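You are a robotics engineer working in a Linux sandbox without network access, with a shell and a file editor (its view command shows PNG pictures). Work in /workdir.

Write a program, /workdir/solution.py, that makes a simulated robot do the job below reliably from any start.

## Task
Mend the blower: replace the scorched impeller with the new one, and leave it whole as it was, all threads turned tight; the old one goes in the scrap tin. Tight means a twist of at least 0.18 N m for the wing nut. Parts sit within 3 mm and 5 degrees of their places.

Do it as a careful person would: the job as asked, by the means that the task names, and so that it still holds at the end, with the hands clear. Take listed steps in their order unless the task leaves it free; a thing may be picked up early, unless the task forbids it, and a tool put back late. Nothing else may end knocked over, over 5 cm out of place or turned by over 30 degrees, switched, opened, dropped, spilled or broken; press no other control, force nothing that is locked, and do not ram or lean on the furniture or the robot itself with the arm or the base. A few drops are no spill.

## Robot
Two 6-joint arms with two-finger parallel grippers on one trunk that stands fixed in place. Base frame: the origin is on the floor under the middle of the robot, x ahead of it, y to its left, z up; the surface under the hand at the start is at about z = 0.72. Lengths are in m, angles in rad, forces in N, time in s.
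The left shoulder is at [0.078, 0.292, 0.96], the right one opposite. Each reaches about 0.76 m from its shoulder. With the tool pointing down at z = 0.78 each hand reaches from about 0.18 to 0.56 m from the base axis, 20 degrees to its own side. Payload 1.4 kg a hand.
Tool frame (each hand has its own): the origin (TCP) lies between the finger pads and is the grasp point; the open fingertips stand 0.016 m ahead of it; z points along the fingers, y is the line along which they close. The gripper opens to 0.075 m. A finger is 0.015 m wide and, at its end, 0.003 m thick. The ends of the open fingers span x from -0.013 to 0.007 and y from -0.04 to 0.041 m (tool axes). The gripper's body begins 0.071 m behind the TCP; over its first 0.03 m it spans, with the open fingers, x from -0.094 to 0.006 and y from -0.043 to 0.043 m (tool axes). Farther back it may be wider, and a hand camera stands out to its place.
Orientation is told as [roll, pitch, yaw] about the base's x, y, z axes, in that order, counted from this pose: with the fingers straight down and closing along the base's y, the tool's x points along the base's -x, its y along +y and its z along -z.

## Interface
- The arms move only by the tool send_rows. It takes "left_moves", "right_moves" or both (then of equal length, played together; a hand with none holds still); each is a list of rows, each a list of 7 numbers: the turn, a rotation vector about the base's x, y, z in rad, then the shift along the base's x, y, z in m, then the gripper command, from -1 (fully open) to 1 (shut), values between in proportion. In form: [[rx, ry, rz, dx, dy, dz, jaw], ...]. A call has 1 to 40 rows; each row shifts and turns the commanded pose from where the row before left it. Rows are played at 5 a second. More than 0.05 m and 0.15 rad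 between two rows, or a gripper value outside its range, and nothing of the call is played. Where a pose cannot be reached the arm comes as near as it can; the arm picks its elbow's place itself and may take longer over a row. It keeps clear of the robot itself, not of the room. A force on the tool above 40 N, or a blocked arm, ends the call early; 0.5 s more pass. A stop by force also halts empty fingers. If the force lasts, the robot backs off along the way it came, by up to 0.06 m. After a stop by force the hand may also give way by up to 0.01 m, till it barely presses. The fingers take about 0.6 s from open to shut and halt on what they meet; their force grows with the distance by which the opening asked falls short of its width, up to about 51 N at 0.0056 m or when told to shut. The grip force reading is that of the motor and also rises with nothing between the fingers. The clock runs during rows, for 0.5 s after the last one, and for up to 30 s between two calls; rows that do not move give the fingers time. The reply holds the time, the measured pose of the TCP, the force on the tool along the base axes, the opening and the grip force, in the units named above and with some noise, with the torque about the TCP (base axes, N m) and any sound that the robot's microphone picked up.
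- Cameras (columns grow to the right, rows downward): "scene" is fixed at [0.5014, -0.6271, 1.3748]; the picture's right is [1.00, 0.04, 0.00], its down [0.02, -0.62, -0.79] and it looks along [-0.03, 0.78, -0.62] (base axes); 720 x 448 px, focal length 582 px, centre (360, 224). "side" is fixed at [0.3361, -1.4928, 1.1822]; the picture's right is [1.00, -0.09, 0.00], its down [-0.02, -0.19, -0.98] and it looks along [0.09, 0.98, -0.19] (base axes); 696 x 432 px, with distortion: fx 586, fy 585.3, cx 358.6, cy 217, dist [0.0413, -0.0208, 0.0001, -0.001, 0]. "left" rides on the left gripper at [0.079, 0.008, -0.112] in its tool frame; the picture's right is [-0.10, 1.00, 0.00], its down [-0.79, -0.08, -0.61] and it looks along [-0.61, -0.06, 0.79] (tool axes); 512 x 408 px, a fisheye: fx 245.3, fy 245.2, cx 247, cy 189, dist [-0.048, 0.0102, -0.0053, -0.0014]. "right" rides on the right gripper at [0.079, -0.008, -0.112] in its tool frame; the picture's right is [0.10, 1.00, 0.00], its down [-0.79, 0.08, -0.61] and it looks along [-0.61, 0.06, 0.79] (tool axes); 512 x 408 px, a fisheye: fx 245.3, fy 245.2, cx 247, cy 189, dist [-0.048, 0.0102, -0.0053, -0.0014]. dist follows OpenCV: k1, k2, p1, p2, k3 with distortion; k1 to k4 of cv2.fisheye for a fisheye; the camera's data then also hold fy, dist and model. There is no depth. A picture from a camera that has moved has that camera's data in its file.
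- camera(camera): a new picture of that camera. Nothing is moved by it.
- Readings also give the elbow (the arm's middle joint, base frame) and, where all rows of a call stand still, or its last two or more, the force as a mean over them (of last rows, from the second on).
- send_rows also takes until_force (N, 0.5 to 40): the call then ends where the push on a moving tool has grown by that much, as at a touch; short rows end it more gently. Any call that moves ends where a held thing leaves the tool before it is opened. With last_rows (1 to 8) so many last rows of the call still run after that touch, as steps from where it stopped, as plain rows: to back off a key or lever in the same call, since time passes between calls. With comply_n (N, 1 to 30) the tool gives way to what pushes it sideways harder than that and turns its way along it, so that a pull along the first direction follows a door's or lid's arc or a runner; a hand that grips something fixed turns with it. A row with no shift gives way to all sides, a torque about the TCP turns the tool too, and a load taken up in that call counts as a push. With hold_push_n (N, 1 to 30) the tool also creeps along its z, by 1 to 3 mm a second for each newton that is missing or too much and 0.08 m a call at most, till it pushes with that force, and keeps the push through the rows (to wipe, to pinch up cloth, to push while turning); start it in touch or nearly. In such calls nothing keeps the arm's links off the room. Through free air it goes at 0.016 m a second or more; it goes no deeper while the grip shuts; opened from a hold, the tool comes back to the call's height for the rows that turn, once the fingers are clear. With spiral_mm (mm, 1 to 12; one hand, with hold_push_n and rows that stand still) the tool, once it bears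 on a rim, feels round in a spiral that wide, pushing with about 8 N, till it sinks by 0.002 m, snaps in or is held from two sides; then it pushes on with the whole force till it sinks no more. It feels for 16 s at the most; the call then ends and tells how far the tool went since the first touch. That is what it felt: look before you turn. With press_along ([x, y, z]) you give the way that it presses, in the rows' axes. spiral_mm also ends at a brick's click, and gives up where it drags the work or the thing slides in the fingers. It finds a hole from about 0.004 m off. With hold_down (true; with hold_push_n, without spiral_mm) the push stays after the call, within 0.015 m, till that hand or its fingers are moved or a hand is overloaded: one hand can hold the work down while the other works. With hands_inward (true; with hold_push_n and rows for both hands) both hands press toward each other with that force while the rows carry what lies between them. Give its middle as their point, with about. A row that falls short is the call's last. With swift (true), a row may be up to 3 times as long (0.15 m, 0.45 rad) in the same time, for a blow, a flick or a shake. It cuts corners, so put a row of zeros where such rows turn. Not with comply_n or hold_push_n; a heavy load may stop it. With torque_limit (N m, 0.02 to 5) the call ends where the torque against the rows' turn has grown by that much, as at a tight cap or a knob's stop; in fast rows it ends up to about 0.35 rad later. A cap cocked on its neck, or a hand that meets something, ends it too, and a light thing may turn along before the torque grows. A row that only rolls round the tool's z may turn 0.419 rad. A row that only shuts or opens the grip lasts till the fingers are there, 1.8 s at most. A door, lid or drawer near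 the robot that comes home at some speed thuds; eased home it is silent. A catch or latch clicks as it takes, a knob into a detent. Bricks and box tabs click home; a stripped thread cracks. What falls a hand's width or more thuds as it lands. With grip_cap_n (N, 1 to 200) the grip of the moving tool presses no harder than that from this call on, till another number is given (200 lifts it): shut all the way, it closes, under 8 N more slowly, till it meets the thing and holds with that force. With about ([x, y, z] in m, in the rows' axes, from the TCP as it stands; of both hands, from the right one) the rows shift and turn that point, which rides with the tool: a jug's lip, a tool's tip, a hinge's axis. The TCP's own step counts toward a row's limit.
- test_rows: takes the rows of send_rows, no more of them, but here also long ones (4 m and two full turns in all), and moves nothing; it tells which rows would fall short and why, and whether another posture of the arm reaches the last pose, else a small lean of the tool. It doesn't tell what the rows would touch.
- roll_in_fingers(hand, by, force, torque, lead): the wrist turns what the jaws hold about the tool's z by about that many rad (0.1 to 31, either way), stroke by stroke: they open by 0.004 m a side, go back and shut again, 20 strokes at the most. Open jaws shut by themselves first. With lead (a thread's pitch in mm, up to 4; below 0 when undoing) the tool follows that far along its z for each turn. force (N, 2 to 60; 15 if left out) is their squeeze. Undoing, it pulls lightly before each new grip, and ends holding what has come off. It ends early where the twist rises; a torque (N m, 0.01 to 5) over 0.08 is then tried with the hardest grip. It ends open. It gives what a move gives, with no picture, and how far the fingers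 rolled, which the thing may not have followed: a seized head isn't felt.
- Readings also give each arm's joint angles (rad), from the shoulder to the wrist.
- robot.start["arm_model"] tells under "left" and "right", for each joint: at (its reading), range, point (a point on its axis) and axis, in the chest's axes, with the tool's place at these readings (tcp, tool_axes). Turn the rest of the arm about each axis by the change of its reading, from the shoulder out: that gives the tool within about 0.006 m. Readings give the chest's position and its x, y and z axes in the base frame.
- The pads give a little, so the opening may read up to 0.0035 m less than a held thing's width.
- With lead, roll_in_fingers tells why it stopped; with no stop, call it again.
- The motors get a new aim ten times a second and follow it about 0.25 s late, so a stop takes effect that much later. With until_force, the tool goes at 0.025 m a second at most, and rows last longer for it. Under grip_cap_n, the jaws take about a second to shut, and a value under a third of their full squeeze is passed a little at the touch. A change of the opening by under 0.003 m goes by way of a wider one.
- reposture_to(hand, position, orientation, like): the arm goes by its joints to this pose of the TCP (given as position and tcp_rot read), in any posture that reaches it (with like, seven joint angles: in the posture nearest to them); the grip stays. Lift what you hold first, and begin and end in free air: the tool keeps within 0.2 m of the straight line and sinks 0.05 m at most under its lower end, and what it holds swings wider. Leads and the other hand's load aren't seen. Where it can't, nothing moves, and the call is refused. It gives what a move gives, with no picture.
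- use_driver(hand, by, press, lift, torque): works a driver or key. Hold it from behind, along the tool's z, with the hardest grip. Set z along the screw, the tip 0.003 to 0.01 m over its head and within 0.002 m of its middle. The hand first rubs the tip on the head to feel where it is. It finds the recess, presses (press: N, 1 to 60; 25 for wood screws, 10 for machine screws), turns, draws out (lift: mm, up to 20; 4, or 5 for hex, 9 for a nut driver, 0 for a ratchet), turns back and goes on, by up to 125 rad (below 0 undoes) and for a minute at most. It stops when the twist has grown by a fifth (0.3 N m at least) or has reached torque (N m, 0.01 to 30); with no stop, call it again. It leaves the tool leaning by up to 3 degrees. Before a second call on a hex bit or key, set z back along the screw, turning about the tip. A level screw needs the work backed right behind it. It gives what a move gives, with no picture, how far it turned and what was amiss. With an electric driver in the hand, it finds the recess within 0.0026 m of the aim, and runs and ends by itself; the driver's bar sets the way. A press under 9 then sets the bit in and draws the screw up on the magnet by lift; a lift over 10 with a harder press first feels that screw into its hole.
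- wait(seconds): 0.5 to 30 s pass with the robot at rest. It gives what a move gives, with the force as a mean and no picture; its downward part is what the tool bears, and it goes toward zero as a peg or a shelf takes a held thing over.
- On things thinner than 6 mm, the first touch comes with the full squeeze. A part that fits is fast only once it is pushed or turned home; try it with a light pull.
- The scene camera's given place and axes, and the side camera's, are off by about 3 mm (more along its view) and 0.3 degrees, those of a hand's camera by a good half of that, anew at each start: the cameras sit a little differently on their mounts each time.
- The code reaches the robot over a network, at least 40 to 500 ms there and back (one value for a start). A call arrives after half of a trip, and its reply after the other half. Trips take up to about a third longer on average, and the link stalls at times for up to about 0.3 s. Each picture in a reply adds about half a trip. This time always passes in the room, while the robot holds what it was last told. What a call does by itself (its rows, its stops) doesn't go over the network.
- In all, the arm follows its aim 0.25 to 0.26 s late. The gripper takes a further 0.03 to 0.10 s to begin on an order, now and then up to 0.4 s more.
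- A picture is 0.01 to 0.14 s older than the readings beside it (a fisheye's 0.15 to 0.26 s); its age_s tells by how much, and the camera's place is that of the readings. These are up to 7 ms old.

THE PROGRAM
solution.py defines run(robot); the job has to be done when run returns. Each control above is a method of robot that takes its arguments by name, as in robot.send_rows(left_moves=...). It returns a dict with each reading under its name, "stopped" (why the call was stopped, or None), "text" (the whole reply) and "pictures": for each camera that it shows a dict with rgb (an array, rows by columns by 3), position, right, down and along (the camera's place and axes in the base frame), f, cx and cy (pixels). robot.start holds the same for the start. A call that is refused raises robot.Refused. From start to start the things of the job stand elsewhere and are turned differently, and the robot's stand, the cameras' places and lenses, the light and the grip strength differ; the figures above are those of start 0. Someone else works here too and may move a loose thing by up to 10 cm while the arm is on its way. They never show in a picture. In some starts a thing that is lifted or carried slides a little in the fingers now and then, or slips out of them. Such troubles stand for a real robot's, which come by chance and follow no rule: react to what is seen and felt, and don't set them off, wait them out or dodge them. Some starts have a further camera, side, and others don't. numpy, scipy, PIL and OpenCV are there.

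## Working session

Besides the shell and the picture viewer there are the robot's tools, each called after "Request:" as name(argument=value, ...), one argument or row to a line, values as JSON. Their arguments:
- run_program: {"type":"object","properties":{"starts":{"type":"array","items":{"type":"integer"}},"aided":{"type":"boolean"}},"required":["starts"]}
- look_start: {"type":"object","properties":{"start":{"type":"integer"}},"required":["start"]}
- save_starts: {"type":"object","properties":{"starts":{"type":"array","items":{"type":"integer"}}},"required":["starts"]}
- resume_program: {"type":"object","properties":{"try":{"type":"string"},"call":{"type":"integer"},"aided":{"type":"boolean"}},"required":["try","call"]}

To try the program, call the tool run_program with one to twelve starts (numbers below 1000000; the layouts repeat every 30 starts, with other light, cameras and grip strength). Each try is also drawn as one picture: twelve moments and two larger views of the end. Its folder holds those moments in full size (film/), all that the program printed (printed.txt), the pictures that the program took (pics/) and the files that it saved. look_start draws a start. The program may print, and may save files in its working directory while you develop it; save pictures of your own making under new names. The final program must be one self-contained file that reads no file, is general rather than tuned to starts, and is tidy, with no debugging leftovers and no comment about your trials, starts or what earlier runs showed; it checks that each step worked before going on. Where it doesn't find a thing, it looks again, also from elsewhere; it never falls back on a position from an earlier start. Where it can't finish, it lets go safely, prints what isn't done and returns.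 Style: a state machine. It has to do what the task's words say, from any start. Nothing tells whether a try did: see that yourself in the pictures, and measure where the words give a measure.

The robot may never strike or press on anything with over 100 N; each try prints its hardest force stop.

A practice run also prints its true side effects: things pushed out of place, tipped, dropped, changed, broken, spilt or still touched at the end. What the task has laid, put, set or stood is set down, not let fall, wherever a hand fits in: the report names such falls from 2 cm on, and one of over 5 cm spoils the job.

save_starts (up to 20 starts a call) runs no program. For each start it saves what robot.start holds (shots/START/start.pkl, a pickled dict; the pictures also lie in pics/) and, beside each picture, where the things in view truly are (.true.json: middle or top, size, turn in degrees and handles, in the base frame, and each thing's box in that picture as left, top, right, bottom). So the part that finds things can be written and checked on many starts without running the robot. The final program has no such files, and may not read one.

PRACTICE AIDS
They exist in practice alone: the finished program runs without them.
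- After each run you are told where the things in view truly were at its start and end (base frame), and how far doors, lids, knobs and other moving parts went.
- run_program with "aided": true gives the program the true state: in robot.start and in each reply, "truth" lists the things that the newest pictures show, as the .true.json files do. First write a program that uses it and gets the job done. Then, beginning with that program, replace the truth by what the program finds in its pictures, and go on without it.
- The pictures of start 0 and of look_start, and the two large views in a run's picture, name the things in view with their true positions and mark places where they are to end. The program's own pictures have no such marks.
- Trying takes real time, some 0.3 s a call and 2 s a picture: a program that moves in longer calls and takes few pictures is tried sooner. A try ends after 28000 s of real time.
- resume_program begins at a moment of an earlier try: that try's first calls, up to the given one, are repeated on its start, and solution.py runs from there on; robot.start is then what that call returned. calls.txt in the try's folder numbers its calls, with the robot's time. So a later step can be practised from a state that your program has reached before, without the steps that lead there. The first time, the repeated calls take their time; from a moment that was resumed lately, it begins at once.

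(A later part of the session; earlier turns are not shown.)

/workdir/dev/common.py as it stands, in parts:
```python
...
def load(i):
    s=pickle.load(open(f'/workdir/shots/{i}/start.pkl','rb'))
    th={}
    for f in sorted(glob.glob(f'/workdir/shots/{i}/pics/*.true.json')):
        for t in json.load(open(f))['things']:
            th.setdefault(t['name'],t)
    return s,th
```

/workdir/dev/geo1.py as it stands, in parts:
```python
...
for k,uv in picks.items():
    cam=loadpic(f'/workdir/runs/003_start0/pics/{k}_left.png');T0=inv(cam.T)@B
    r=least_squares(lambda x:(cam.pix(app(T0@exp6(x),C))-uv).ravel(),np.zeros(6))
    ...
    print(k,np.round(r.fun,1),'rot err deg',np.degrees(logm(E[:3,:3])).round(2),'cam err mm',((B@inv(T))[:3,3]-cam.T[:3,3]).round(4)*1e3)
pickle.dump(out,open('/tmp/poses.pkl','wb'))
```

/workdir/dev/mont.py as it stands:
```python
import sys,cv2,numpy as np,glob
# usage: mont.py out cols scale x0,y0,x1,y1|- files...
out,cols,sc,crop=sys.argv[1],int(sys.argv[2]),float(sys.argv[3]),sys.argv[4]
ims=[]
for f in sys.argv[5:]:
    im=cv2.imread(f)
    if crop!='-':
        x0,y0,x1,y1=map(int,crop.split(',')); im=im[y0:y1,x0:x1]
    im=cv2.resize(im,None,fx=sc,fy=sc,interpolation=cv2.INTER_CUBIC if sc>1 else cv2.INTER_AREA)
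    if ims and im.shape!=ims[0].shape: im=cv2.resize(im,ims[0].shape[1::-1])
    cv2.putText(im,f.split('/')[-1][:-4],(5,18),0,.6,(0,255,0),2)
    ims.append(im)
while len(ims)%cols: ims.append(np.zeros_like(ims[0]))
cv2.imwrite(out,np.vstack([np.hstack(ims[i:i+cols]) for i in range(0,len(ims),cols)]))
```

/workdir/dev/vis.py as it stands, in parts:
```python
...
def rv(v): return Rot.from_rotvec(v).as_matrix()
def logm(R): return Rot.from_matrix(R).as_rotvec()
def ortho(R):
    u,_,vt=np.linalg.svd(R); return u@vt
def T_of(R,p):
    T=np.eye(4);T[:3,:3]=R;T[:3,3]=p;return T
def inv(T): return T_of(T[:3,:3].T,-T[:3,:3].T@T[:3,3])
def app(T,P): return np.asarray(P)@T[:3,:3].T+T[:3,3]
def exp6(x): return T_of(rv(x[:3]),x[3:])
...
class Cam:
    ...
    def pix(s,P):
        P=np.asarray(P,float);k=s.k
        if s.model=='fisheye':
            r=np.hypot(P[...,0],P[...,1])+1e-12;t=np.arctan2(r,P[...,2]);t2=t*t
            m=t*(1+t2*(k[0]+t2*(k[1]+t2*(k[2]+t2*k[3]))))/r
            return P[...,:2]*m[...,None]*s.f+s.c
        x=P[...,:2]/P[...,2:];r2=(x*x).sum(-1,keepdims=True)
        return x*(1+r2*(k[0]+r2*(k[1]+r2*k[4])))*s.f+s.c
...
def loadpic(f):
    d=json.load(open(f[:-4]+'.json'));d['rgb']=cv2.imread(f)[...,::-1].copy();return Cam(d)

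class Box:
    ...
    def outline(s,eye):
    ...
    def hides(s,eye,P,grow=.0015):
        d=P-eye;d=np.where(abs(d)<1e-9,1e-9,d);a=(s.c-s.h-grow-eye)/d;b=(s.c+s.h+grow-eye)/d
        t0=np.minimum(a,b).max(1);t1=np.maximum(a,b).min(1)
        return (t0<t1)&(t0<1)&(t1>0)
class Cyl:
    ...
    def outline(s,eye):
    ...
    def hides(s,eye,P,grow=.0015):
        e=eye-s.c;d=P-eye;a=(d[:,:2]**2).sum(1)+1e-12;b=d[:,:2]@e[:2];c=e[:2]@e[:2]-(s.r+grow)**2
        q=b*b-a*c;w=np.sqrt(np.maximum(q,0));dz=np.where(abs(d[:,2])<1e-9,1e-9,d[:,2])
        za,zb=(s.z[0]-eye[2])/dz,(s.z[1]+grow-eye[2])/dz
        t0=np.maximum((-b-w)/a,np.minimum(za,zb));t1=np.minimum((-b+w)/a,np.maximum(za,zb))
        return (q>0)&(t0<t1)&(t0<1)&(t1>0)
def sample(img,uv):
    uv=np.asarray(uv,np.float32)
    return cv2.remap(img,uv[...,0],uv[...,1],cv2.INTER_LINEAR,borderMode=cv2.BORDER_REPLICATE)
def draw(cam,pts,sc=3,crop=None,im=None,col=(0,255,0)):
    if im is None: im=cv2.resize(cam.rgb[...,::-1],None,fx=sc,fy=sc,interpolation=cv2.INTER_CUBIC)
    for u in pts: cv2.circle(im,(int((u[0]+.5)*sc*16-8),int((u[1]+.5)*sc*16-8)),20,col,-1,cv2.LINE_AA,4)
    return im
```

View /tmp/a.png

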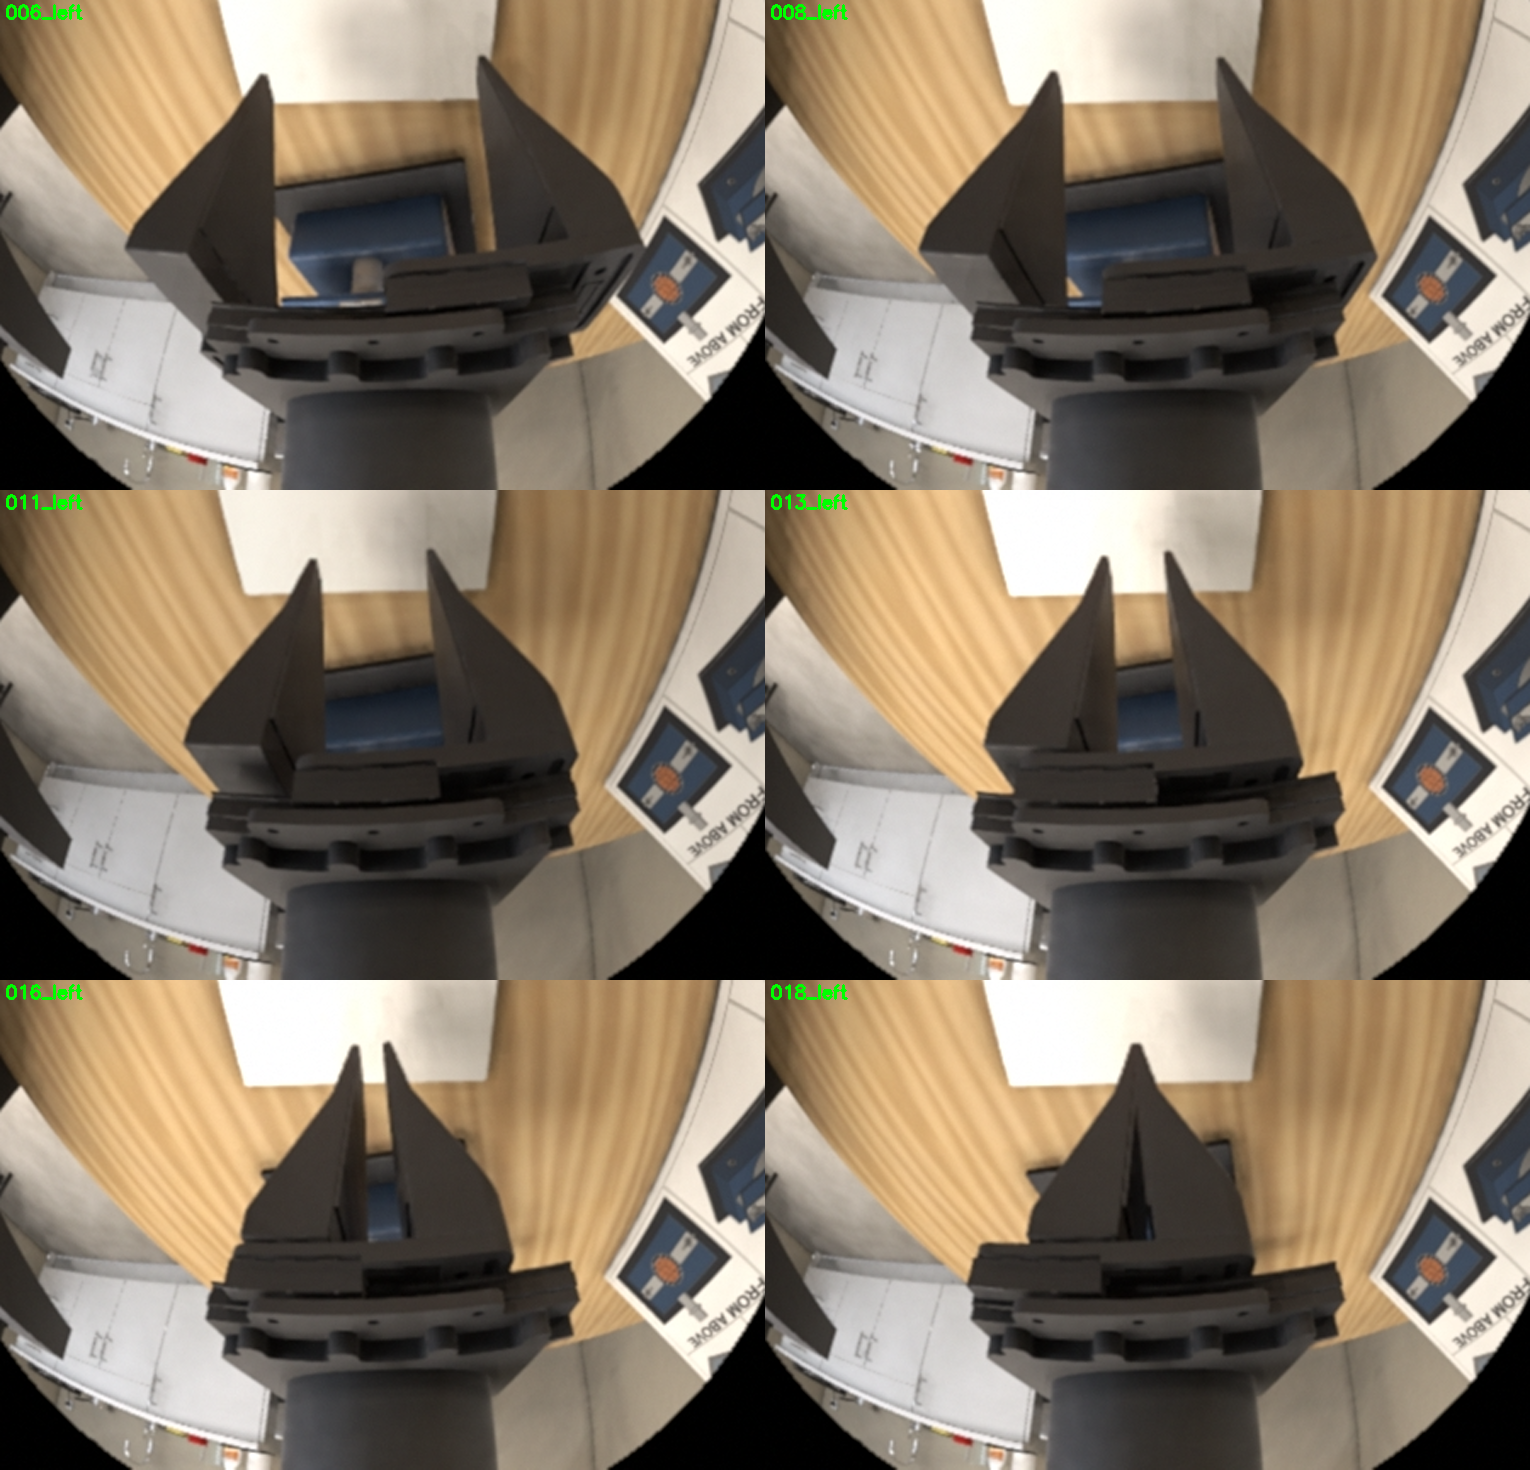

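```bash
cd /workdir; cat > dev/kin.py <<'E'
import sys; sys.path.insert(0,'/workdir/dev')
from vis import *
R0=np.diag([-1.,1.,-1.])
def rot_of(rpy): return Rot.from_euler('xyz',rpy).as_matrix()@R0
J6=[0,1,3,4,5,6]
class Kin:
    def __init__(s,start,h):
        m=start['arm_model'][h];C=np.array(start['chest axes']).T;c=np.array(start['chest position'])
        s.q0=np.array(m['at'])[J6];s.pt=np.array(m['point'])[J6]@C.T+c;a=np.array(m['axis'])[J6]@C.T;s.ax=a/np.linalg.norm(a,axis=1)[:,None]
        s.T0=T_of(ortho(C@np.array(m['tool_axes']).T),C@m['tcp']+c);s.lim=np.array(m['range'])[J6]
    def fk(s,q,full=False):
        T=np.eye(4);A=[];P=[]
        for i in range(6):
            A.append(T[:3,:3]@s.ax[i]);P.append(app(T,s.pt[i]))
            R=rv(s.ax[i]*(q[i]-s.q0[i]));T=T@T_of(R,s.pt[i]-R@s.pt[i])
        T=T@s.T0
        if not full: return T
        A=np.array(A);P=np.array(P)
        return T,np.vstack([A.T,np.cross(A,T[:3,3]-P).T]),A,P
    def ik(s,T,q):
        q=np.array(q,float)
        for _ in range(40):
            F,J,_,_=s.fk(q,True);e=np.r_[logm(T[:3,:3]@F[:3,:3].T),T[:3,3]-F[:3,3]]
            if abs(e).max()<1e-6: break
            d=np.linalg.solve(J.T@J+1e-6*np.eye(6),J.T@e);q+=d*min(1,.3/abs(d).max())
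        return q
def rpose(r,h): return T_of(rot_of(r[h+'_tcp_rot']),r[h+'_position'])
def rq(r,h): return np.array(r[h+'_joint angles'])[J6]
E
cat > dev/fr1.py <<'E'
from kin import *
import pickle
np.set_printoptions(suppress=True,linewidth=200,precision=1)
start,log=pickle.load(open(sys.argv[1],'rb'));h='left'
K=Kin(start,h);C=rpose(start,h)
for name,k,r in log:
    if h+'_moves' not in k or name!='send_rows': continue
    for row in k[h+'_moves']: C=T_of(rv(row[:3])@C[:3,:3],C[:3,3]+row[3:6])
    q=rq(r,h);M=rpose(r,h);qm=K.ik(M,q);qc=K.ik(C,q)
    print(r['time_s'],'fkerr',(K.fk(q)[:3,3]-M[:3,3])*1e3,'cmd-meas mm',(C[:3,3]-M[:3,3])*1e3,'dq',(qc-qm)*1e3,'q',qm*1e3, np.array(r[h+'_contact_force']))
E
cd dev; python3 fr1.py ../runs/004_start0/log.pkl | awk 'NR<12 || NR%3==0 || NR>46'; python3 fr1.py ../runs/003_start0/log.pkl
```

```text
5.2 fkerr [ 0.1  0.  -0.3] cmd-meas mm [-0.8  0.6 -4.6] dq [ 0.1 16.  -0.7 -5.1  1.8 -1.9] q [ 319.2  462.6 1990.3  678.6 1569.1 -678.5] [-2.   0.   1.7]
6.6 fkerr [ 0.1 -0.3  0.2] cmd-meas mm [-0.6  1.1 -3.8] dq [-1.3 15.  -3.4 -1.5  1.8 -4.4] q [ 320.9  529.6 2012.3  599.7 1570.8 -677.8] [-0.3 -0.2  1.2]
8.0 fkerr [ 0.2 -0.4  0.2] cmd-meas mm [-0.5  1.  -3.8] dq [-0.4 14.5 -2.5 -3.1  3.3 -3.4] q [ 319.9  530.1 2011.5  601.3 1569.3 -678.7] [-0.4 -0.1  2.2]
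10.0 fkerr [ 0.4 -0.2  0.2] cmd-meas mm [-0.3  1.5 -3.8] dq [-3.8 14.6 -3.1 -2.9  0.5 -1.9] q [ 323.4  530.1 2012.   601.1 1572.1 -680.3] [-1.2 -0.4  1.3]
12.1 fkerr [-0.3  0.3 -0. ] cmd-meas mm [-0.4  0.8 -3.7] dq [-0.4 15.2 -4.3 -1.5  2.6 -2.4] q [ 320.   529.4 2013.2  599.6 1570.1 -679.7] [-0.4 -0.5  0.9]
14.1 fkerr [-0.4  0.1 -0.2] cmd-meas mm [ 0.   1.1 -3.4] dq [-3.1 13.9 -4.3 -1.8 -0.1 -3.1] q [ 322.7  530.7 2013.3  600.  1572.7 -679. ] [-0.1  0.1  0.5]
16.2 fkerr [-0.3  0.5 -0.1] cmd-meas mm [-0.1  0.7 -3.3] dq [-0.6 13.4 -3.7 -2.4  2.1 -2.7] q [ 320.2  531.3 2012.6  600.5 1570.5 -679.5] [-1.4  0.2  0.7]
18.2 fkerr [-0.2  0.4 -0.1] cmd-meas mm [ 0.   0.6 -3.3] dq [-0.3 13.6 -4.  -2.2  2.1 -4.3] q [ 319.8  531.1 2013.   600.4 1570.5 -677.9] [-0.3 -0.5  1.7]
20.8 fkerr [ 0.3 -0.4  0.1] cmd-meas mm [ 2.8 -1.5  0.2] dq [  1.2   8.6 -14.7   3.3   0.4   2.1] q [ 358.9  527.5 1655.9  968.5 1572.3 -645.8] [-1.   0.7 -0.4]
21.8 fkerr [0.4 0.3 0.2] cmd-meas mm [ 1.4 -0.9 -1.2] dq [  0.6  10.1 -10.4   3.1  -0.4   1.6] q [ 358.9  527.6 1648.9  969.7 1573.1 -645.7] [-2.5  0.7 -0.1]
22.8 fkerr [0.2 0.3 0.2] cmd-meas mm [ 1.4 -0.8 -1.4] dq [  0.6  12.3 -12.6   5.3  -0.    1.6] q [ 358.6  527.1 1648.5  968.4 1572.7 -646.1] [-2.7  1.3 -0.2]
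23.8 fkerr [0.2 0.4 0.4] cmd-meas mm [ 0.9 -0.3 -2. ] dq [ 0.1 11.5 -8.7  3.   0.6  1.1] q [ 358.6  529.6 1641.9  971.7 1572.  -646.1] [-4.2  2.1 -0.5]
26.8 fkerr [0.2 0.3 0. ] cmd-meas mm [ 1.2 -0.7 -1.7] dq [  0.3  13.5 -13.1   6.6  -1.   -0.7] q [ 357.1  532.7 1638.4  971.  1573.6 -645.6] [-2.9  0.7  0.3]
29.8 fkerr [-0.1 -0.1 -0.1] cmd-meas mm [-0.4 -0.4 -1.8] dq [ 1.5  9.4 -5.8  5.   0.2  0.5] q [ 357.2  531.7 1639.   969.7 1572.4 -645.5] [-0.7  1.1  0.5]
32.9 fkerr [0.1 0.  0.1] cmd-meas mm [-2.  -0.2 -1.6] dq [2.2 3.8 2.2 2.6 0.2 4.2] q [ 357.8  532.3 1639.   969.1 1572.4 -647.9] [0.7 0.1 0.2]
35.9 fkerr [0.3 0.1 0.2] cmd-meas mm [-2.   0.7 -1.5] dq [0.2 2.3 4.1 2.2 0.2 0.2] q [ 356.2  531.9 1640.1  968.5 1572.4 -647.5] [0.4 0.2 0. ]
38.8 fkerr [0.1 0.4 0. ] cmd-meas mm [-1.4  1.5 -1.1] dq [-1.9  0.   5.6  0.2  0.6 -3.9] q [ 354.7  532.3 1641.5  969.4 1572.  -647. ] [1.2 0.1 0.7]
41.8 fkerr [0.1 0.2 0.1] cmd-meas mm [-1.   0.4 -1. ] dq [-0.1  2.1  1.8  1.2  0.  -0.1] q [ 356.5  532.1 1642.4  969.5 1572.7 -647.2] [-1.1  0.6  0.1]
44.9 fkerr [0.1 0.1 0.4] cmd-meas mm [-1.  -0.5 -0.7] dq [ 2.1  2.8 -0.6  2.9 -0.   2.1] q [ 357.9  533.3 1641.8  968.9 1572.6 -645.8] [ 0.2 -0.3  0.8]
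47.9 fkerr [0.3 0.  0.3] cmd-meas mm [-0.6 -0.6  0.7] dq [ 2.6  1.4 -4.4  6.8  1.6  3.6] q [ 357.4  532.6 1642.4  970.2 1571.1 -647.2] [ 0.1 -0.3 -0.6]
51.0 fkerr [-0.3  0.2 -0.1] cmd-meas mm [-0.3 -0.8  1.6] dq [ 2.3 -0.  -6.3  8.6  0.4  3.2] q [ 357.8  532.  1641.2  973.6 1572.3 -646.9] [-0.7  0.5 -1.3]
54.0 fkerr [-0.  -0.2 -0.2] cmd-meas mm [-0.2 -0.3  0.1] dq [ 1.   1.7 -2.7  3.2  0.4  2. ] q [ 359.   532.3 1640.7  973.8 1572.3 -645.6] [-0.2  0.3  0.6]
57.0 fkerr [0.1 0.4 0.2] cmd-meas mm [-0.7 -0.2 -0.9] dq [1.7 2.8 0.3 0.8 1.6 2.7] q [ 358.3  533.3 1640.9  971.  1571.1 -646.4] [1.4 0.2 0.8]
59.0 fkerr [0.2 0.4 0.1] cmd-meas mm [-0.6 -0.2 -1. ] dq [ 1.6  3.2 -0.1  0.6  1.6  2.6] q [ 358.4  532.8 1641.2  971.1 1571.1 -646.3] [ 0.3 -0.4  0.3]
60.0 fkerr [0.2 0.4 0.1] cmd-meas mm [-0.6 -0.2 -1. ] dq [ 1.6  3.2 -0.1  0.6  1.6  2.6] q [ 358.4  532.8 1641.2  971.1 1571.1 -646.3] [0.4 0.1 0. ]
61.0 fkerr [0.3 0.4 0.2] cmd-meas mm [-0.5 -0.2 -0.9] dq [ 1.5  3.4 -0.8  1.2  1.6  2.5] q [ 358.5  532.6 1642.   970.6 1571.1 -646.2] [ 0.8 -0.2  0.2]
62.0 fkerr [-0.4 -0.2  0. ] cmd-meas mm [ 1.3 -0.6 -1.6] dq [  0.3  11.9 -11.2   4.3   0.    0.3] q [ 357.1  534.3 1636.4  973.3 1572.7 -646.6] [-3.1  0.5  0.1]
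63.0 fkerr [-0.4  0.1 -0.4] cmd-meas mm [ 1.2  0.  -1.2] dq [ -0.6  10.8 -11.1   6.1   0.6  -2.6] q [ 355.3  545.5 1620.3  977.4 1572.  -646.4] [-4.   1.5  0. ]
64.0 fkerr [ 0.1  0.6 -0.2] cmd-meas mm [ 1.7  0.9 -1.2] dq [ -3.3  14.  -15.9  10.5   0.3  -5.3] q [ 355.4  552.6 1608.7  979.1 1572.4 -646.3] [-3.2  1.1 -0.5]
65.0 fkerr [ 0.2  0.  -0. ] cmd-meas mm [-1.5  1.2 -1.3] dq [-1.2  2.8  2.3  3.4  0.2 -3.3] q [ 355.9  553.5 1606.8  980.1 1572.4 -645.8] [ 1.8 -1.1  0.5]
66.0 fkerr [-0.3  0.1 -0.2] cmd-meas mm [-0.5  0.4  1.3] dq [-0.2 -6.6  4.6 -0.8  0.4 -1.3] q [ 357.6  552.8 1620.7  978.4 1572.3 -645.1] [ 2.  -0.5  0. ]
67.0 fkerr [-0.8  0.1 -0.2] cmd-meas mm [ 0.1 -1.1  3.9] dq [  2.7 -14.2   4.   -1.2   0.2   1.6] q [ 357.3  550.3 1637.1  973.  1572.5 -645.3] [ 6.1 -2.2 -0.8]
4.5 fkerr [-0.2 -0.2 -0. ] cmd-meas mm [ 25.  -16.8 -16.4] dq [  14.4  347.3 -595.9  265.3    3.  -100.9] q [ 528.8  906.2  690.9 1527.8 1567.9 -175.9] [-6.4  3.7 -1.1]
5.5 fkerr [-0.1 -0.1  0.2] cmd-meas mm [ 47.  -29.4 -27.6] dq [  19.1  387.5 -600.4  245.7    3.6 -181.4] q [ 537.3  935.3  658.4 1531.5 1571.6 -197.4] [ 2.1 -0.4  0.8]
7.8 fkerr [0.1 0.4 0.4] cmd-meas mm [ 45.6 -30.6 -28.7] dq [  21.7  376.1 -602.1  260.3    6.5 -180.6] q [ 539.5 1106.6  616.1 1417.  1570.3 -278.2] [-0.6  0.4  1.5]
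9.2 fkerr [-0.1 -0.2  0.1] cmd-meas mm [ 45.8 -31.3 -26.6] dq [  22.4  370.8 -601.2  259.4    6.9 -178.3] q [ 542.3 1109.6  624.2 1413.1 1570.3 -279.4] [-3.4  1.4 -0.1]
13.7 fkerr [-0.2 -0.6  0.2] cmd-meas mm [ 48.3 -29.9 -17.5] dq [  12.2  354.7 -598.5  239.7  -24.5 -172.4] q [ 433.9  938.2 1017.5 1200.5 1567.3 1167.1] [ 5.9 -3.3 -0.5]
15.1 fkerr [-0.6 -0.3 -0.6] cmd-meas mm [ 49.6 -30.  -13.9] dq [  12.   347.9 -597.6  235.1  -23.1 -173.9] q [ 430.1  926.9 1015.6 1209.4 1569.6 1181.4] [ 0.8  0.1 -1.3]
19.5 fkerr [-0.4 -0.2 -0.2] cmd-meas mm [ 45.7 -33.2 -19.6] dq [  33.9  287.6 -444.8  162.9    0.6 -171.6] q [ 479.6  746.5 1302.  1109.3 1554.1 -321.1] [ 4.2 -2.3 -0.2]
20.9 fkerr [0.3 0.3 0.3] cmd-meas mm [ 46.5 -32.3 -19.4] dq [  33.2  277.1 -421.   152.1   11.3 -172.6] q [ 497.4  724.4 1361.5 1053.9 1560.7 -322.3] [ 4.  -2.   0.1]
25.3 fkerr [-0.2 -0.3  0.1] cmd-meas mm [ 46.7 -30.6 -19.1] dq [  25.8  275.8 -411.2  128.5  -20.1 -154.4] q [ 373.9  670.1 1496.9  993.8 1584.  1098.4] [ 1.8 -1.1 -0.2]
26.7 fkerr [-0.2  0.1  0. ] cmd-meas mm [ 45.8 -31.1 -19.2] dq [  25.9  266.4 -388.8  113.3  -28.  -162.6] q [ 364.7  649.6 1528.8  964.8 1579.3 1123.1] [ 2.8 -1.7 -0.9]
29.9 fkerr [-0.5 -0.2  0.5] cmd-meas mm [ 44.1 -32.1 -25.8] dq [  35.5  325.2 -481.4  185.5  -16.1 -164.5] q [ 411.1  712.  1394.8 1017.1 1559.9  402.4] [-3.5  0.8 -0.5]
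31.3 fkerr [ 0.3  0.5 -0.3] cmd-meas mm [ 44.4 -32.1 -27.1] dq [  36.6  335.7 -499.6  196.3  -10.2 -165.3] q [ 417.8  728.5 1390.3 1020.  1564.4  400.1] [-2.8  0.5  0.1]
34.5 fkerr [0.1 0.4 0.3] cmd-meas mm [ 46.1 -31.8 -21. ] dq [  49.3  214.4 -226.    15.8   21.3 -156.9] q [ 402.2  317.1 2146.6  233.5 1391.1 -376.6] [ 1.1 -1.2 -0.5]
36.0 fkerr [-0.8  0.3 -0.2] cmd-meas mm [ 45.6 -32.1 -20.4] dq [  51.1  213.2 -223.    14.6   21.3 -152.8] q [ 390.8  298.9 2152.4  227.5 1371.6 -384.8] [ 1.3 -1.7 -0.7]
39.0 fkerr [-0.2  0.3  0.2] cmd-meas mm [ 44.2 -28.8 -26. ] dq [ 105.8  218.6 -183.6   -3.3   20.8  -87.5] q [  49.8  255.1 2185.5  682.4 1552.7 -773.7] [-0.7  0.1  1.8]
40.4 fkerr [-0.3  0.2  0.2] cmd-meas mm [ 45.9 -29.7 -25.9] dq [ 107.   219.4 -191.7    1.    16.6  -86. ] q [  47.1  280.3 2186.3  680.1 1572.9 -772.6] [-1.3 -0.9  1.3]
43.9 fkerr [-0.1 -0.3  0.3] cmd-meas mm [ 44.5 -31.6 -25.6] dq [ 119.3  213.6 -220.3   31.   -10.2  -69.6] q [ -89.4  414.5 2146.8  587.2 1570.2   85.9] [-1.  -0.3  0.2]
45.3 fkerr [-0.1 -0.3  0.1] cmd-meas mm [ 45.6 -32.1 -22.7] dq [ 121.3  205.7 -222.4   36.1   -9.2  -65.8] q [ -85.9  412.4 2163.9  570.3 1570.4   92.4] [ 0.5 -0.1 -0.2]
```

```bash
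cd /workdir/dev; cat > fing.py <<'E'
from kin import *
import pickle
from scipy.optimize import least_squares
np.set_printoptions(suppress=True,linewidth=200,precision=4)
start,log=pickle.load(open('../runs/004_start0/log.pkl','rb'))
cam=Cam(start['pictures']['left']);M=inv(rpose(start,'left'))@cam.T;print(M)
print(inv(rpose(start,'right'))@Cam(start['pictures']['right']).T)
f=lambda x,y:np.array([30+x/1.7-.5,120+y/1.7-.5])
pts={'Ltip':(-1,(264,74),(339,66)),'Lkink':(-1,(238,115),(323,110)),'Lout':(-1,(132,230),(225,228)),'Lout2':(-1,(127,247),(220,255)),'Rtip':(1,(483,57),(403,61)),'Rout':(1,(615,180),(515,210)),'Rout2':(1,(642,245),(537,275)),'Lslot':(-1,(200,230),(311,228)),'Rslot':(1,(553,207),(434,220))}
for k,(sg,a,b) in pts.items():
    r=least_squares(lambda P:np.r_[cam.pix(app(inv(M),P+[0,sg*.0749/2,0]))-f(*a),cam.pix(app(inv(M),P+[0,sg*.0189/2,0]))-f(*b)],[0,0,0.])
    print(k,r.x,r.fun)
# intersections of the outline with the inner face plane
for sg,pl in((-1,[(264,74),(270,80),(273,100),(274,200),(277,305)]),(1,[(483,57),(478,65),(479,90),(488,160),(497,250)])):
  for p in pl:
    d=M[:3,:3]@cam.ray(f(*p));t=(sg*.0749/2-M[1,3])/d[1];print(sg,M[:3,3]+t*d)
E
python3 fing.py; cd ..; python3 dev/mont.py /tmp/a.png 3 5 170,140,330,220 $(ls runs/004_start0/pics/*_left.png | tail -6)
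```

```text
[[-0.0971 -0.7866 -0.6098  0.0783]
 [ 0.9953 -0.0771 -0.059   0.0075]
 [-0.0006 -0.6127  0.7903 -0.1114]
 [ 0.      0.      0.      1.    ]]
[[ 0.0986 -0.787  -0.609   0.0792]
 [ 0.9951  0.0783  0.0599 -0.0079]
 [ 0.0005 -0.6119  0.7909 -0.1123]
 [ 0.      0.      0.      1.    ]]
Ltip [ 0.004  -0.0008  0.0158] [-0.0159 -0.1461  0.0129  0.1417]
Lkink [ 0.0043 -0.0043 -0.0095] [ 0.0547  0.6352 -0.0494 -0.6064]
Lout [ 0.0063 -0.0236 -0.0567] [ 0.1019 -1.6578 -0.0174  1.4858]
Lout2 [ 0.0043 -0.0244 -0.0622] [-0.0564  0.5785  0.0185 -0.5169]
Rtip [0.0063 0.0028 0.0114] [-0.0224 -0.3923  0.0293  0.3853]
Rout [ 0.0056  0.0242 -0.0532] [ 0.7883  4.4945 -0.52   -4.1757]
Rout2 [ 0.0026  0.0259 -0.0704] [ 0.5552  2.0762 -0.329  -1.9134]
Lslot [ 0.0053 -0.0031 -0.0557] [ 0.0112 -0.4736  0.0135  0.4368]
Rslot [ 0.0055  0.0053 -0.0556] [-0.0477 -0.3213  0.0275  0.3085]
-1 [ 0.0053 -0.0374  0.0134]
-1 [-0.0003 -0.0374  0.0182]
-1 [-0.0077 -0.0374  0.0154]
-1 [-0.0305 -0.0374 -0.0149]
-1 [-0.0509 -0.0374 -0.0474]
1 [0.0123 0.0374 0.0007]
1 [0.0057 0.0374 0.0068]
1 [-0.0022  0.0374  0.0034]
1 [-0.0166  0.0374 -0.0161]
1 [-0.033   0.0374 -0.0408]
```

View /tmp/a.png

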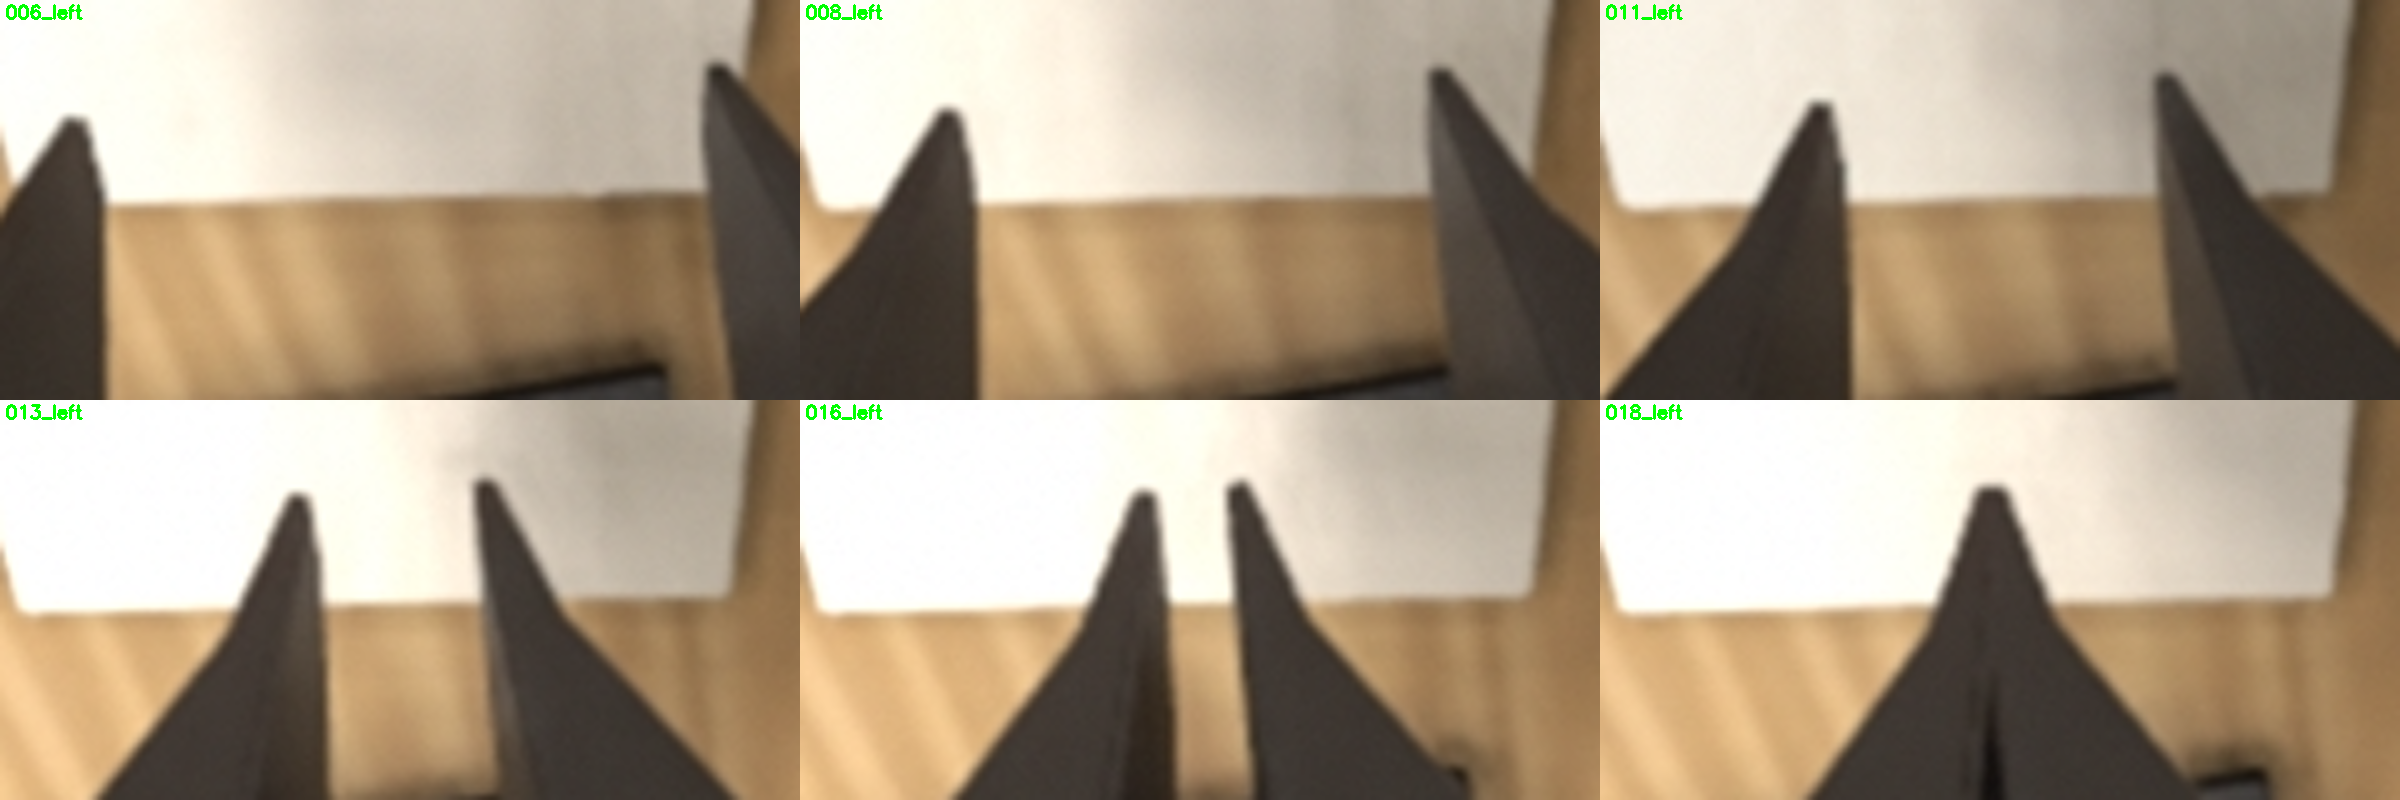

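```bash
cd /workdir/dev; cat >> vis.py <<'E'

def mount(hand):
    s=1 if hand=='left' else -1
    return T_of(ortho(np.array([[-.098*s,-.787,-.609],[.995,-.078*s,-.060*s],[0,-.612,.791]])),[.079,.008*s,-.112])
FINGER=np.array([[.006,0,.017],[.006,.003,.017],[-.003,0,.017],[-.014,0,.002],[.006,.007,-.008],[.006,.027,-.055],[.006,.028,-.072],[-.053,0,-.05],[.006,0,-.072]])
def free_mask(cam,M,width,grow=3):
    m=np.zeros(cam.rgb.shape[:2],np.uint8);Mi=inv(M)
    for sg in(-1,1):
        P=FINGER*[1,sg,1]+[0,sg*width/2,0]
        for idx in([0,1,2,3,4],[3,4,5,6,7,8]):
            Q=P[idx];Q=np.vstack([Q,((Q[:,None]+Q[None])/2).reshape(-1,3)])
            cv2.fillConvexPoly(m,cv2.convexHull(np.round(cam.pix(app(Mi,Q))).astype(np.int32)),1)
    y=np.linspace(-.08,.08,17);top=cam.pix(app(Mi,np.c_[0*y+.006,y,0*y-.063]))
    cv2.fillPoly(m,[np.round(np.vstack([top,[[top[-1,0],999],[top[0,0],999]]])).astype(np.int32)],1)
    m=cv2.dilate(m,cv2.getStructuringElement(cv2.MORPH_ELLIPSE,(2*grow+1,)*2))
    v,u=np.indices(m.shape);m[np.hypot(u-cam.c[0],v-cam.c[1])>245]=1
    m[:3]=m[-3:]=1;m[:,:3]=m[:,-3:]=1
    return (m==0).astype(np.float32)
def edge_points(cam,T,shapes,blockers=()):
    """T: object in camera"""
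    eye=inv(T)[:3,3];out=[]
    for s in shapes:
        if s.tag is None: continue
        P,D,O=s.outline(eye);ok=np.ones(len(P),bool)
        for o in list(shapes)+list(blockers):
            if o is not s: ok&=~o.hides(eye,P+(eye-P)*.02)
        out.append((s,P,D,O,ok))
    return out
def normals(cam,T,P,D,O):
    uv=cam.pix(app(T,P));t=cam.pix(app(T,P+D*1e-4))-uv;n=np.c_[t[:,1],-t[:,0]];n/=np.linalg.norm(n,axis=1)[:,None]+1e-12
    o=cam.pix(app(T,P+O*1e-4))-uv
    return uv,n*np.sign((n*o).sum(1))[:,None]
def feats(rgb):
    f=rgb.astype(np.float32);R,G,B=f[...,0],f[...,1],f[...,2]
    return {'dark':f.mean(2),'blue':R-B,'light':-f.mean(2),'orange':G+B-R}
def search(img,free,uv,n,w):
    s=np.arange(-w-1.5,w+1.51,.5);g=uv[:,None]+s[None,:,None]*n[:,None];t=np.c_[-n[:,1],n[:,0]][:,None]
    v=(sample(img,g)+sample(img,g+t)+sample(img,g-t))/3
    d=(v[:,4:]-v[:,:-4]);s=s[2:-2]
    k=np.clip(d.argmax(1),1,len(s)-2);i=np.arange(len(uv));a,b,c=d[i,k-1],d[i,k],d[i,k+1]
    off=s[k]+.25*np.clip((a-c)/np.minimum(a-2*b+c,-1e-6),-2,2)
    ok=(sample(free,(uv+off[:,None]*n)[:,None])[:,0]>.99)&(sample(free,uv[:,None])[:,0]>.99)&(b>=a)&(b>=c)
    return off,b*ok
E
cat > geo2.py <<'E'
from kin import *
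import pickle
from scipy.optimize import least_squares
np.set_printoptions(suppress=True,linewidth=200,precision=4)
poses=pickle.load(open('/tmp/poses.pkl','rb'))
names=['bhx','bhy','bz','bx','by','chx','chy','cz0','cz1','gr','gz']
p0=np.array([.105,.062,.004,0,0,.085,.044,.070,.0735,.029,.095]);sig=np.array([.001,.005,.003,.001,.003,.0003,.0003,.0003,.002,.002,.002])
def model(p):
    return [Box(p[3],p[4],0,p[2],.105*0+p[0],p[1],'dark',.0041),Box(0,0,.004,.042,.089,.049),Box(0,0,p[7],p[8],p[5],p[6],'blue',.0041),Cyl(0,0,.074,.095,.029),Box(0,0,.074,.076,.084,.011),Box(.072,0,.076,.094,.017,.007),Box(-.072,0,.076,.094,.017,.007),Box(-.005,.07,.04,.068,.014,.03),Cyl(0,0,.04,.07,.04)]
cams={k:loadpic(f'/workdir/runs/003_start0/pics/{k}_left.png') for k in poses}
p=p0.copy()
for it,w in enumerate([5,4,3,2,2,2]):
    obs=[]
    for k,cam in cams.items():
        F=feats(cam.rgb);free=free_mask(cam,mount('left'),.075);T=poses[k];sh=model(p)
        for s,P,D,O,ok in edge_points(cam,T,sh):
            uv,n=normals(cam,T,P,D,O);off,st=search(F[s.tag],free,uv,n,w);ok=ok&(st>15)
            obs.append((k,sh.index(s),((P-s.c)/s.h)[ok],(uv+off[:,None]*n)[ok],n[ok]))
    ks=list(cams)
    def res(x):
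        sh=model(x[:len(p)]);o=[(x[:len(p)]-p0)/sig]
        for k,i,U,uv,n in obs:
            j=len(p)+6*ks.index(k);o.append(((cams[k].pix(app(poses[k]@exp6(x[j:j+6]),sh[i].c+U*sh[i].h))-uv)*n).sum(1))
        return np.concatenate(o)
    r=least_squares(res,np.r_[p,np.zeros(6*len(ks))],loss='soft_l1',f_scale=.3,x_scale=1e-3)
    p=r.x[:len(p)]
    for j,k in enumerate(ks): poses[k]=poses[k]@exp6(r.x[len(p)+6*j:][:6])
    print(dict(zip(names,p.round(4).tolist())),len(r.fun),np.median(abs(r.fun)))
ims=[]
for k,cam in cams.items():
    im=None;T=poses[k]
    for s in model(p):
        if not s.tag: im=draw(cam,cam.pix(app(T,s.outline(inv(T)[:3,3])[0])),3,im=im,col=(0,255,255))
    for kk,i,U,uv,n in obs:
        if kk==k: im=draw(cam,uv,3,im=im)
    fm=cv2.resize(free_mask(cam,mount('left'),.075),None,fx=3,fy=3);im[fm<.5]//=2
    ims.append(im[60:780,330:1130])
cv2.imwrite('/tmp/a.png',np.vstack([np.hstack(ims[1:3]),np.hstack(ims[3:5])]))
pickle.dump(poses,open('/tmp/poses2.pkl','wb'))
E
python3 geo2.py
```

```text
{'bhx': 0.1033, 'bhy': 0.0607, 'bz': 0.0105, 'bx': -0.0, 'by': -0.0003, 'chx': 0.085, 'chy': 0.0441, 'cz0': 0.07, 'cz1': 0.0736, 'gr': 0.029, 'gz': 0.095} 767 0.1850041384205542
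{'bhx': 0.1037, 'bhy': 0.0611, 'bz': 0.0091, 'bx': 0.0002, 'by': -0.0002, 'chx': 0.0851, 'chy': 0.0441, 'cz0': 0.0697, 'cz1': 0.0732, 'gr': 0.029, 'gz': 0.095} 786 0.1734573796338469
{'bhx': 0.1036, 'bhy': 0.061, 'bz': 0.0102, 'bx': 0.0, 'by': -0.0001, 'chx': 0.085, 'chy': 0.0441, 'cz0': 0.07, 'cz1': 0.0741, 'gr': 0.029, 'gz': 0.095} 765 0.1753259669280972
{'bhx': 0.1046, 'bhy': 0.0617, 'bz': 0.0093, 'bx': 0.0004, 'by': -0.0001, 'chx': 0.0852, 'chy': 0.044, 'cz0': 0.0699, 'cz1': 0.075, 'gr': 0.029, 'gz': 0.095} 730 0.12331028979837586
{'bhx': 0.1042, 'bhy': 0.0614, 'bz': 0.0096, 'bx': 0.0003, 'by': -0.0001, 'chx': 0.0852, 'chy': 0.044, 'cz0': 0.0699, 'cz1': 0.0746, 'gr': 0.029, 'gz': 0.095} 766 0.13681417704738605
{'bhx': 0.1042, 'bhy': 0.0614, 'bz': 0.0094, 'bx': 0.0003, 'by': -0.0001, 'chx': 0.0852, 'chy': 0.044, 'cz0': 0.0699, 'cz1': 0.0746, 'gr': 0.029, 'gz': 0.095} 767 0.14138835464251756
```

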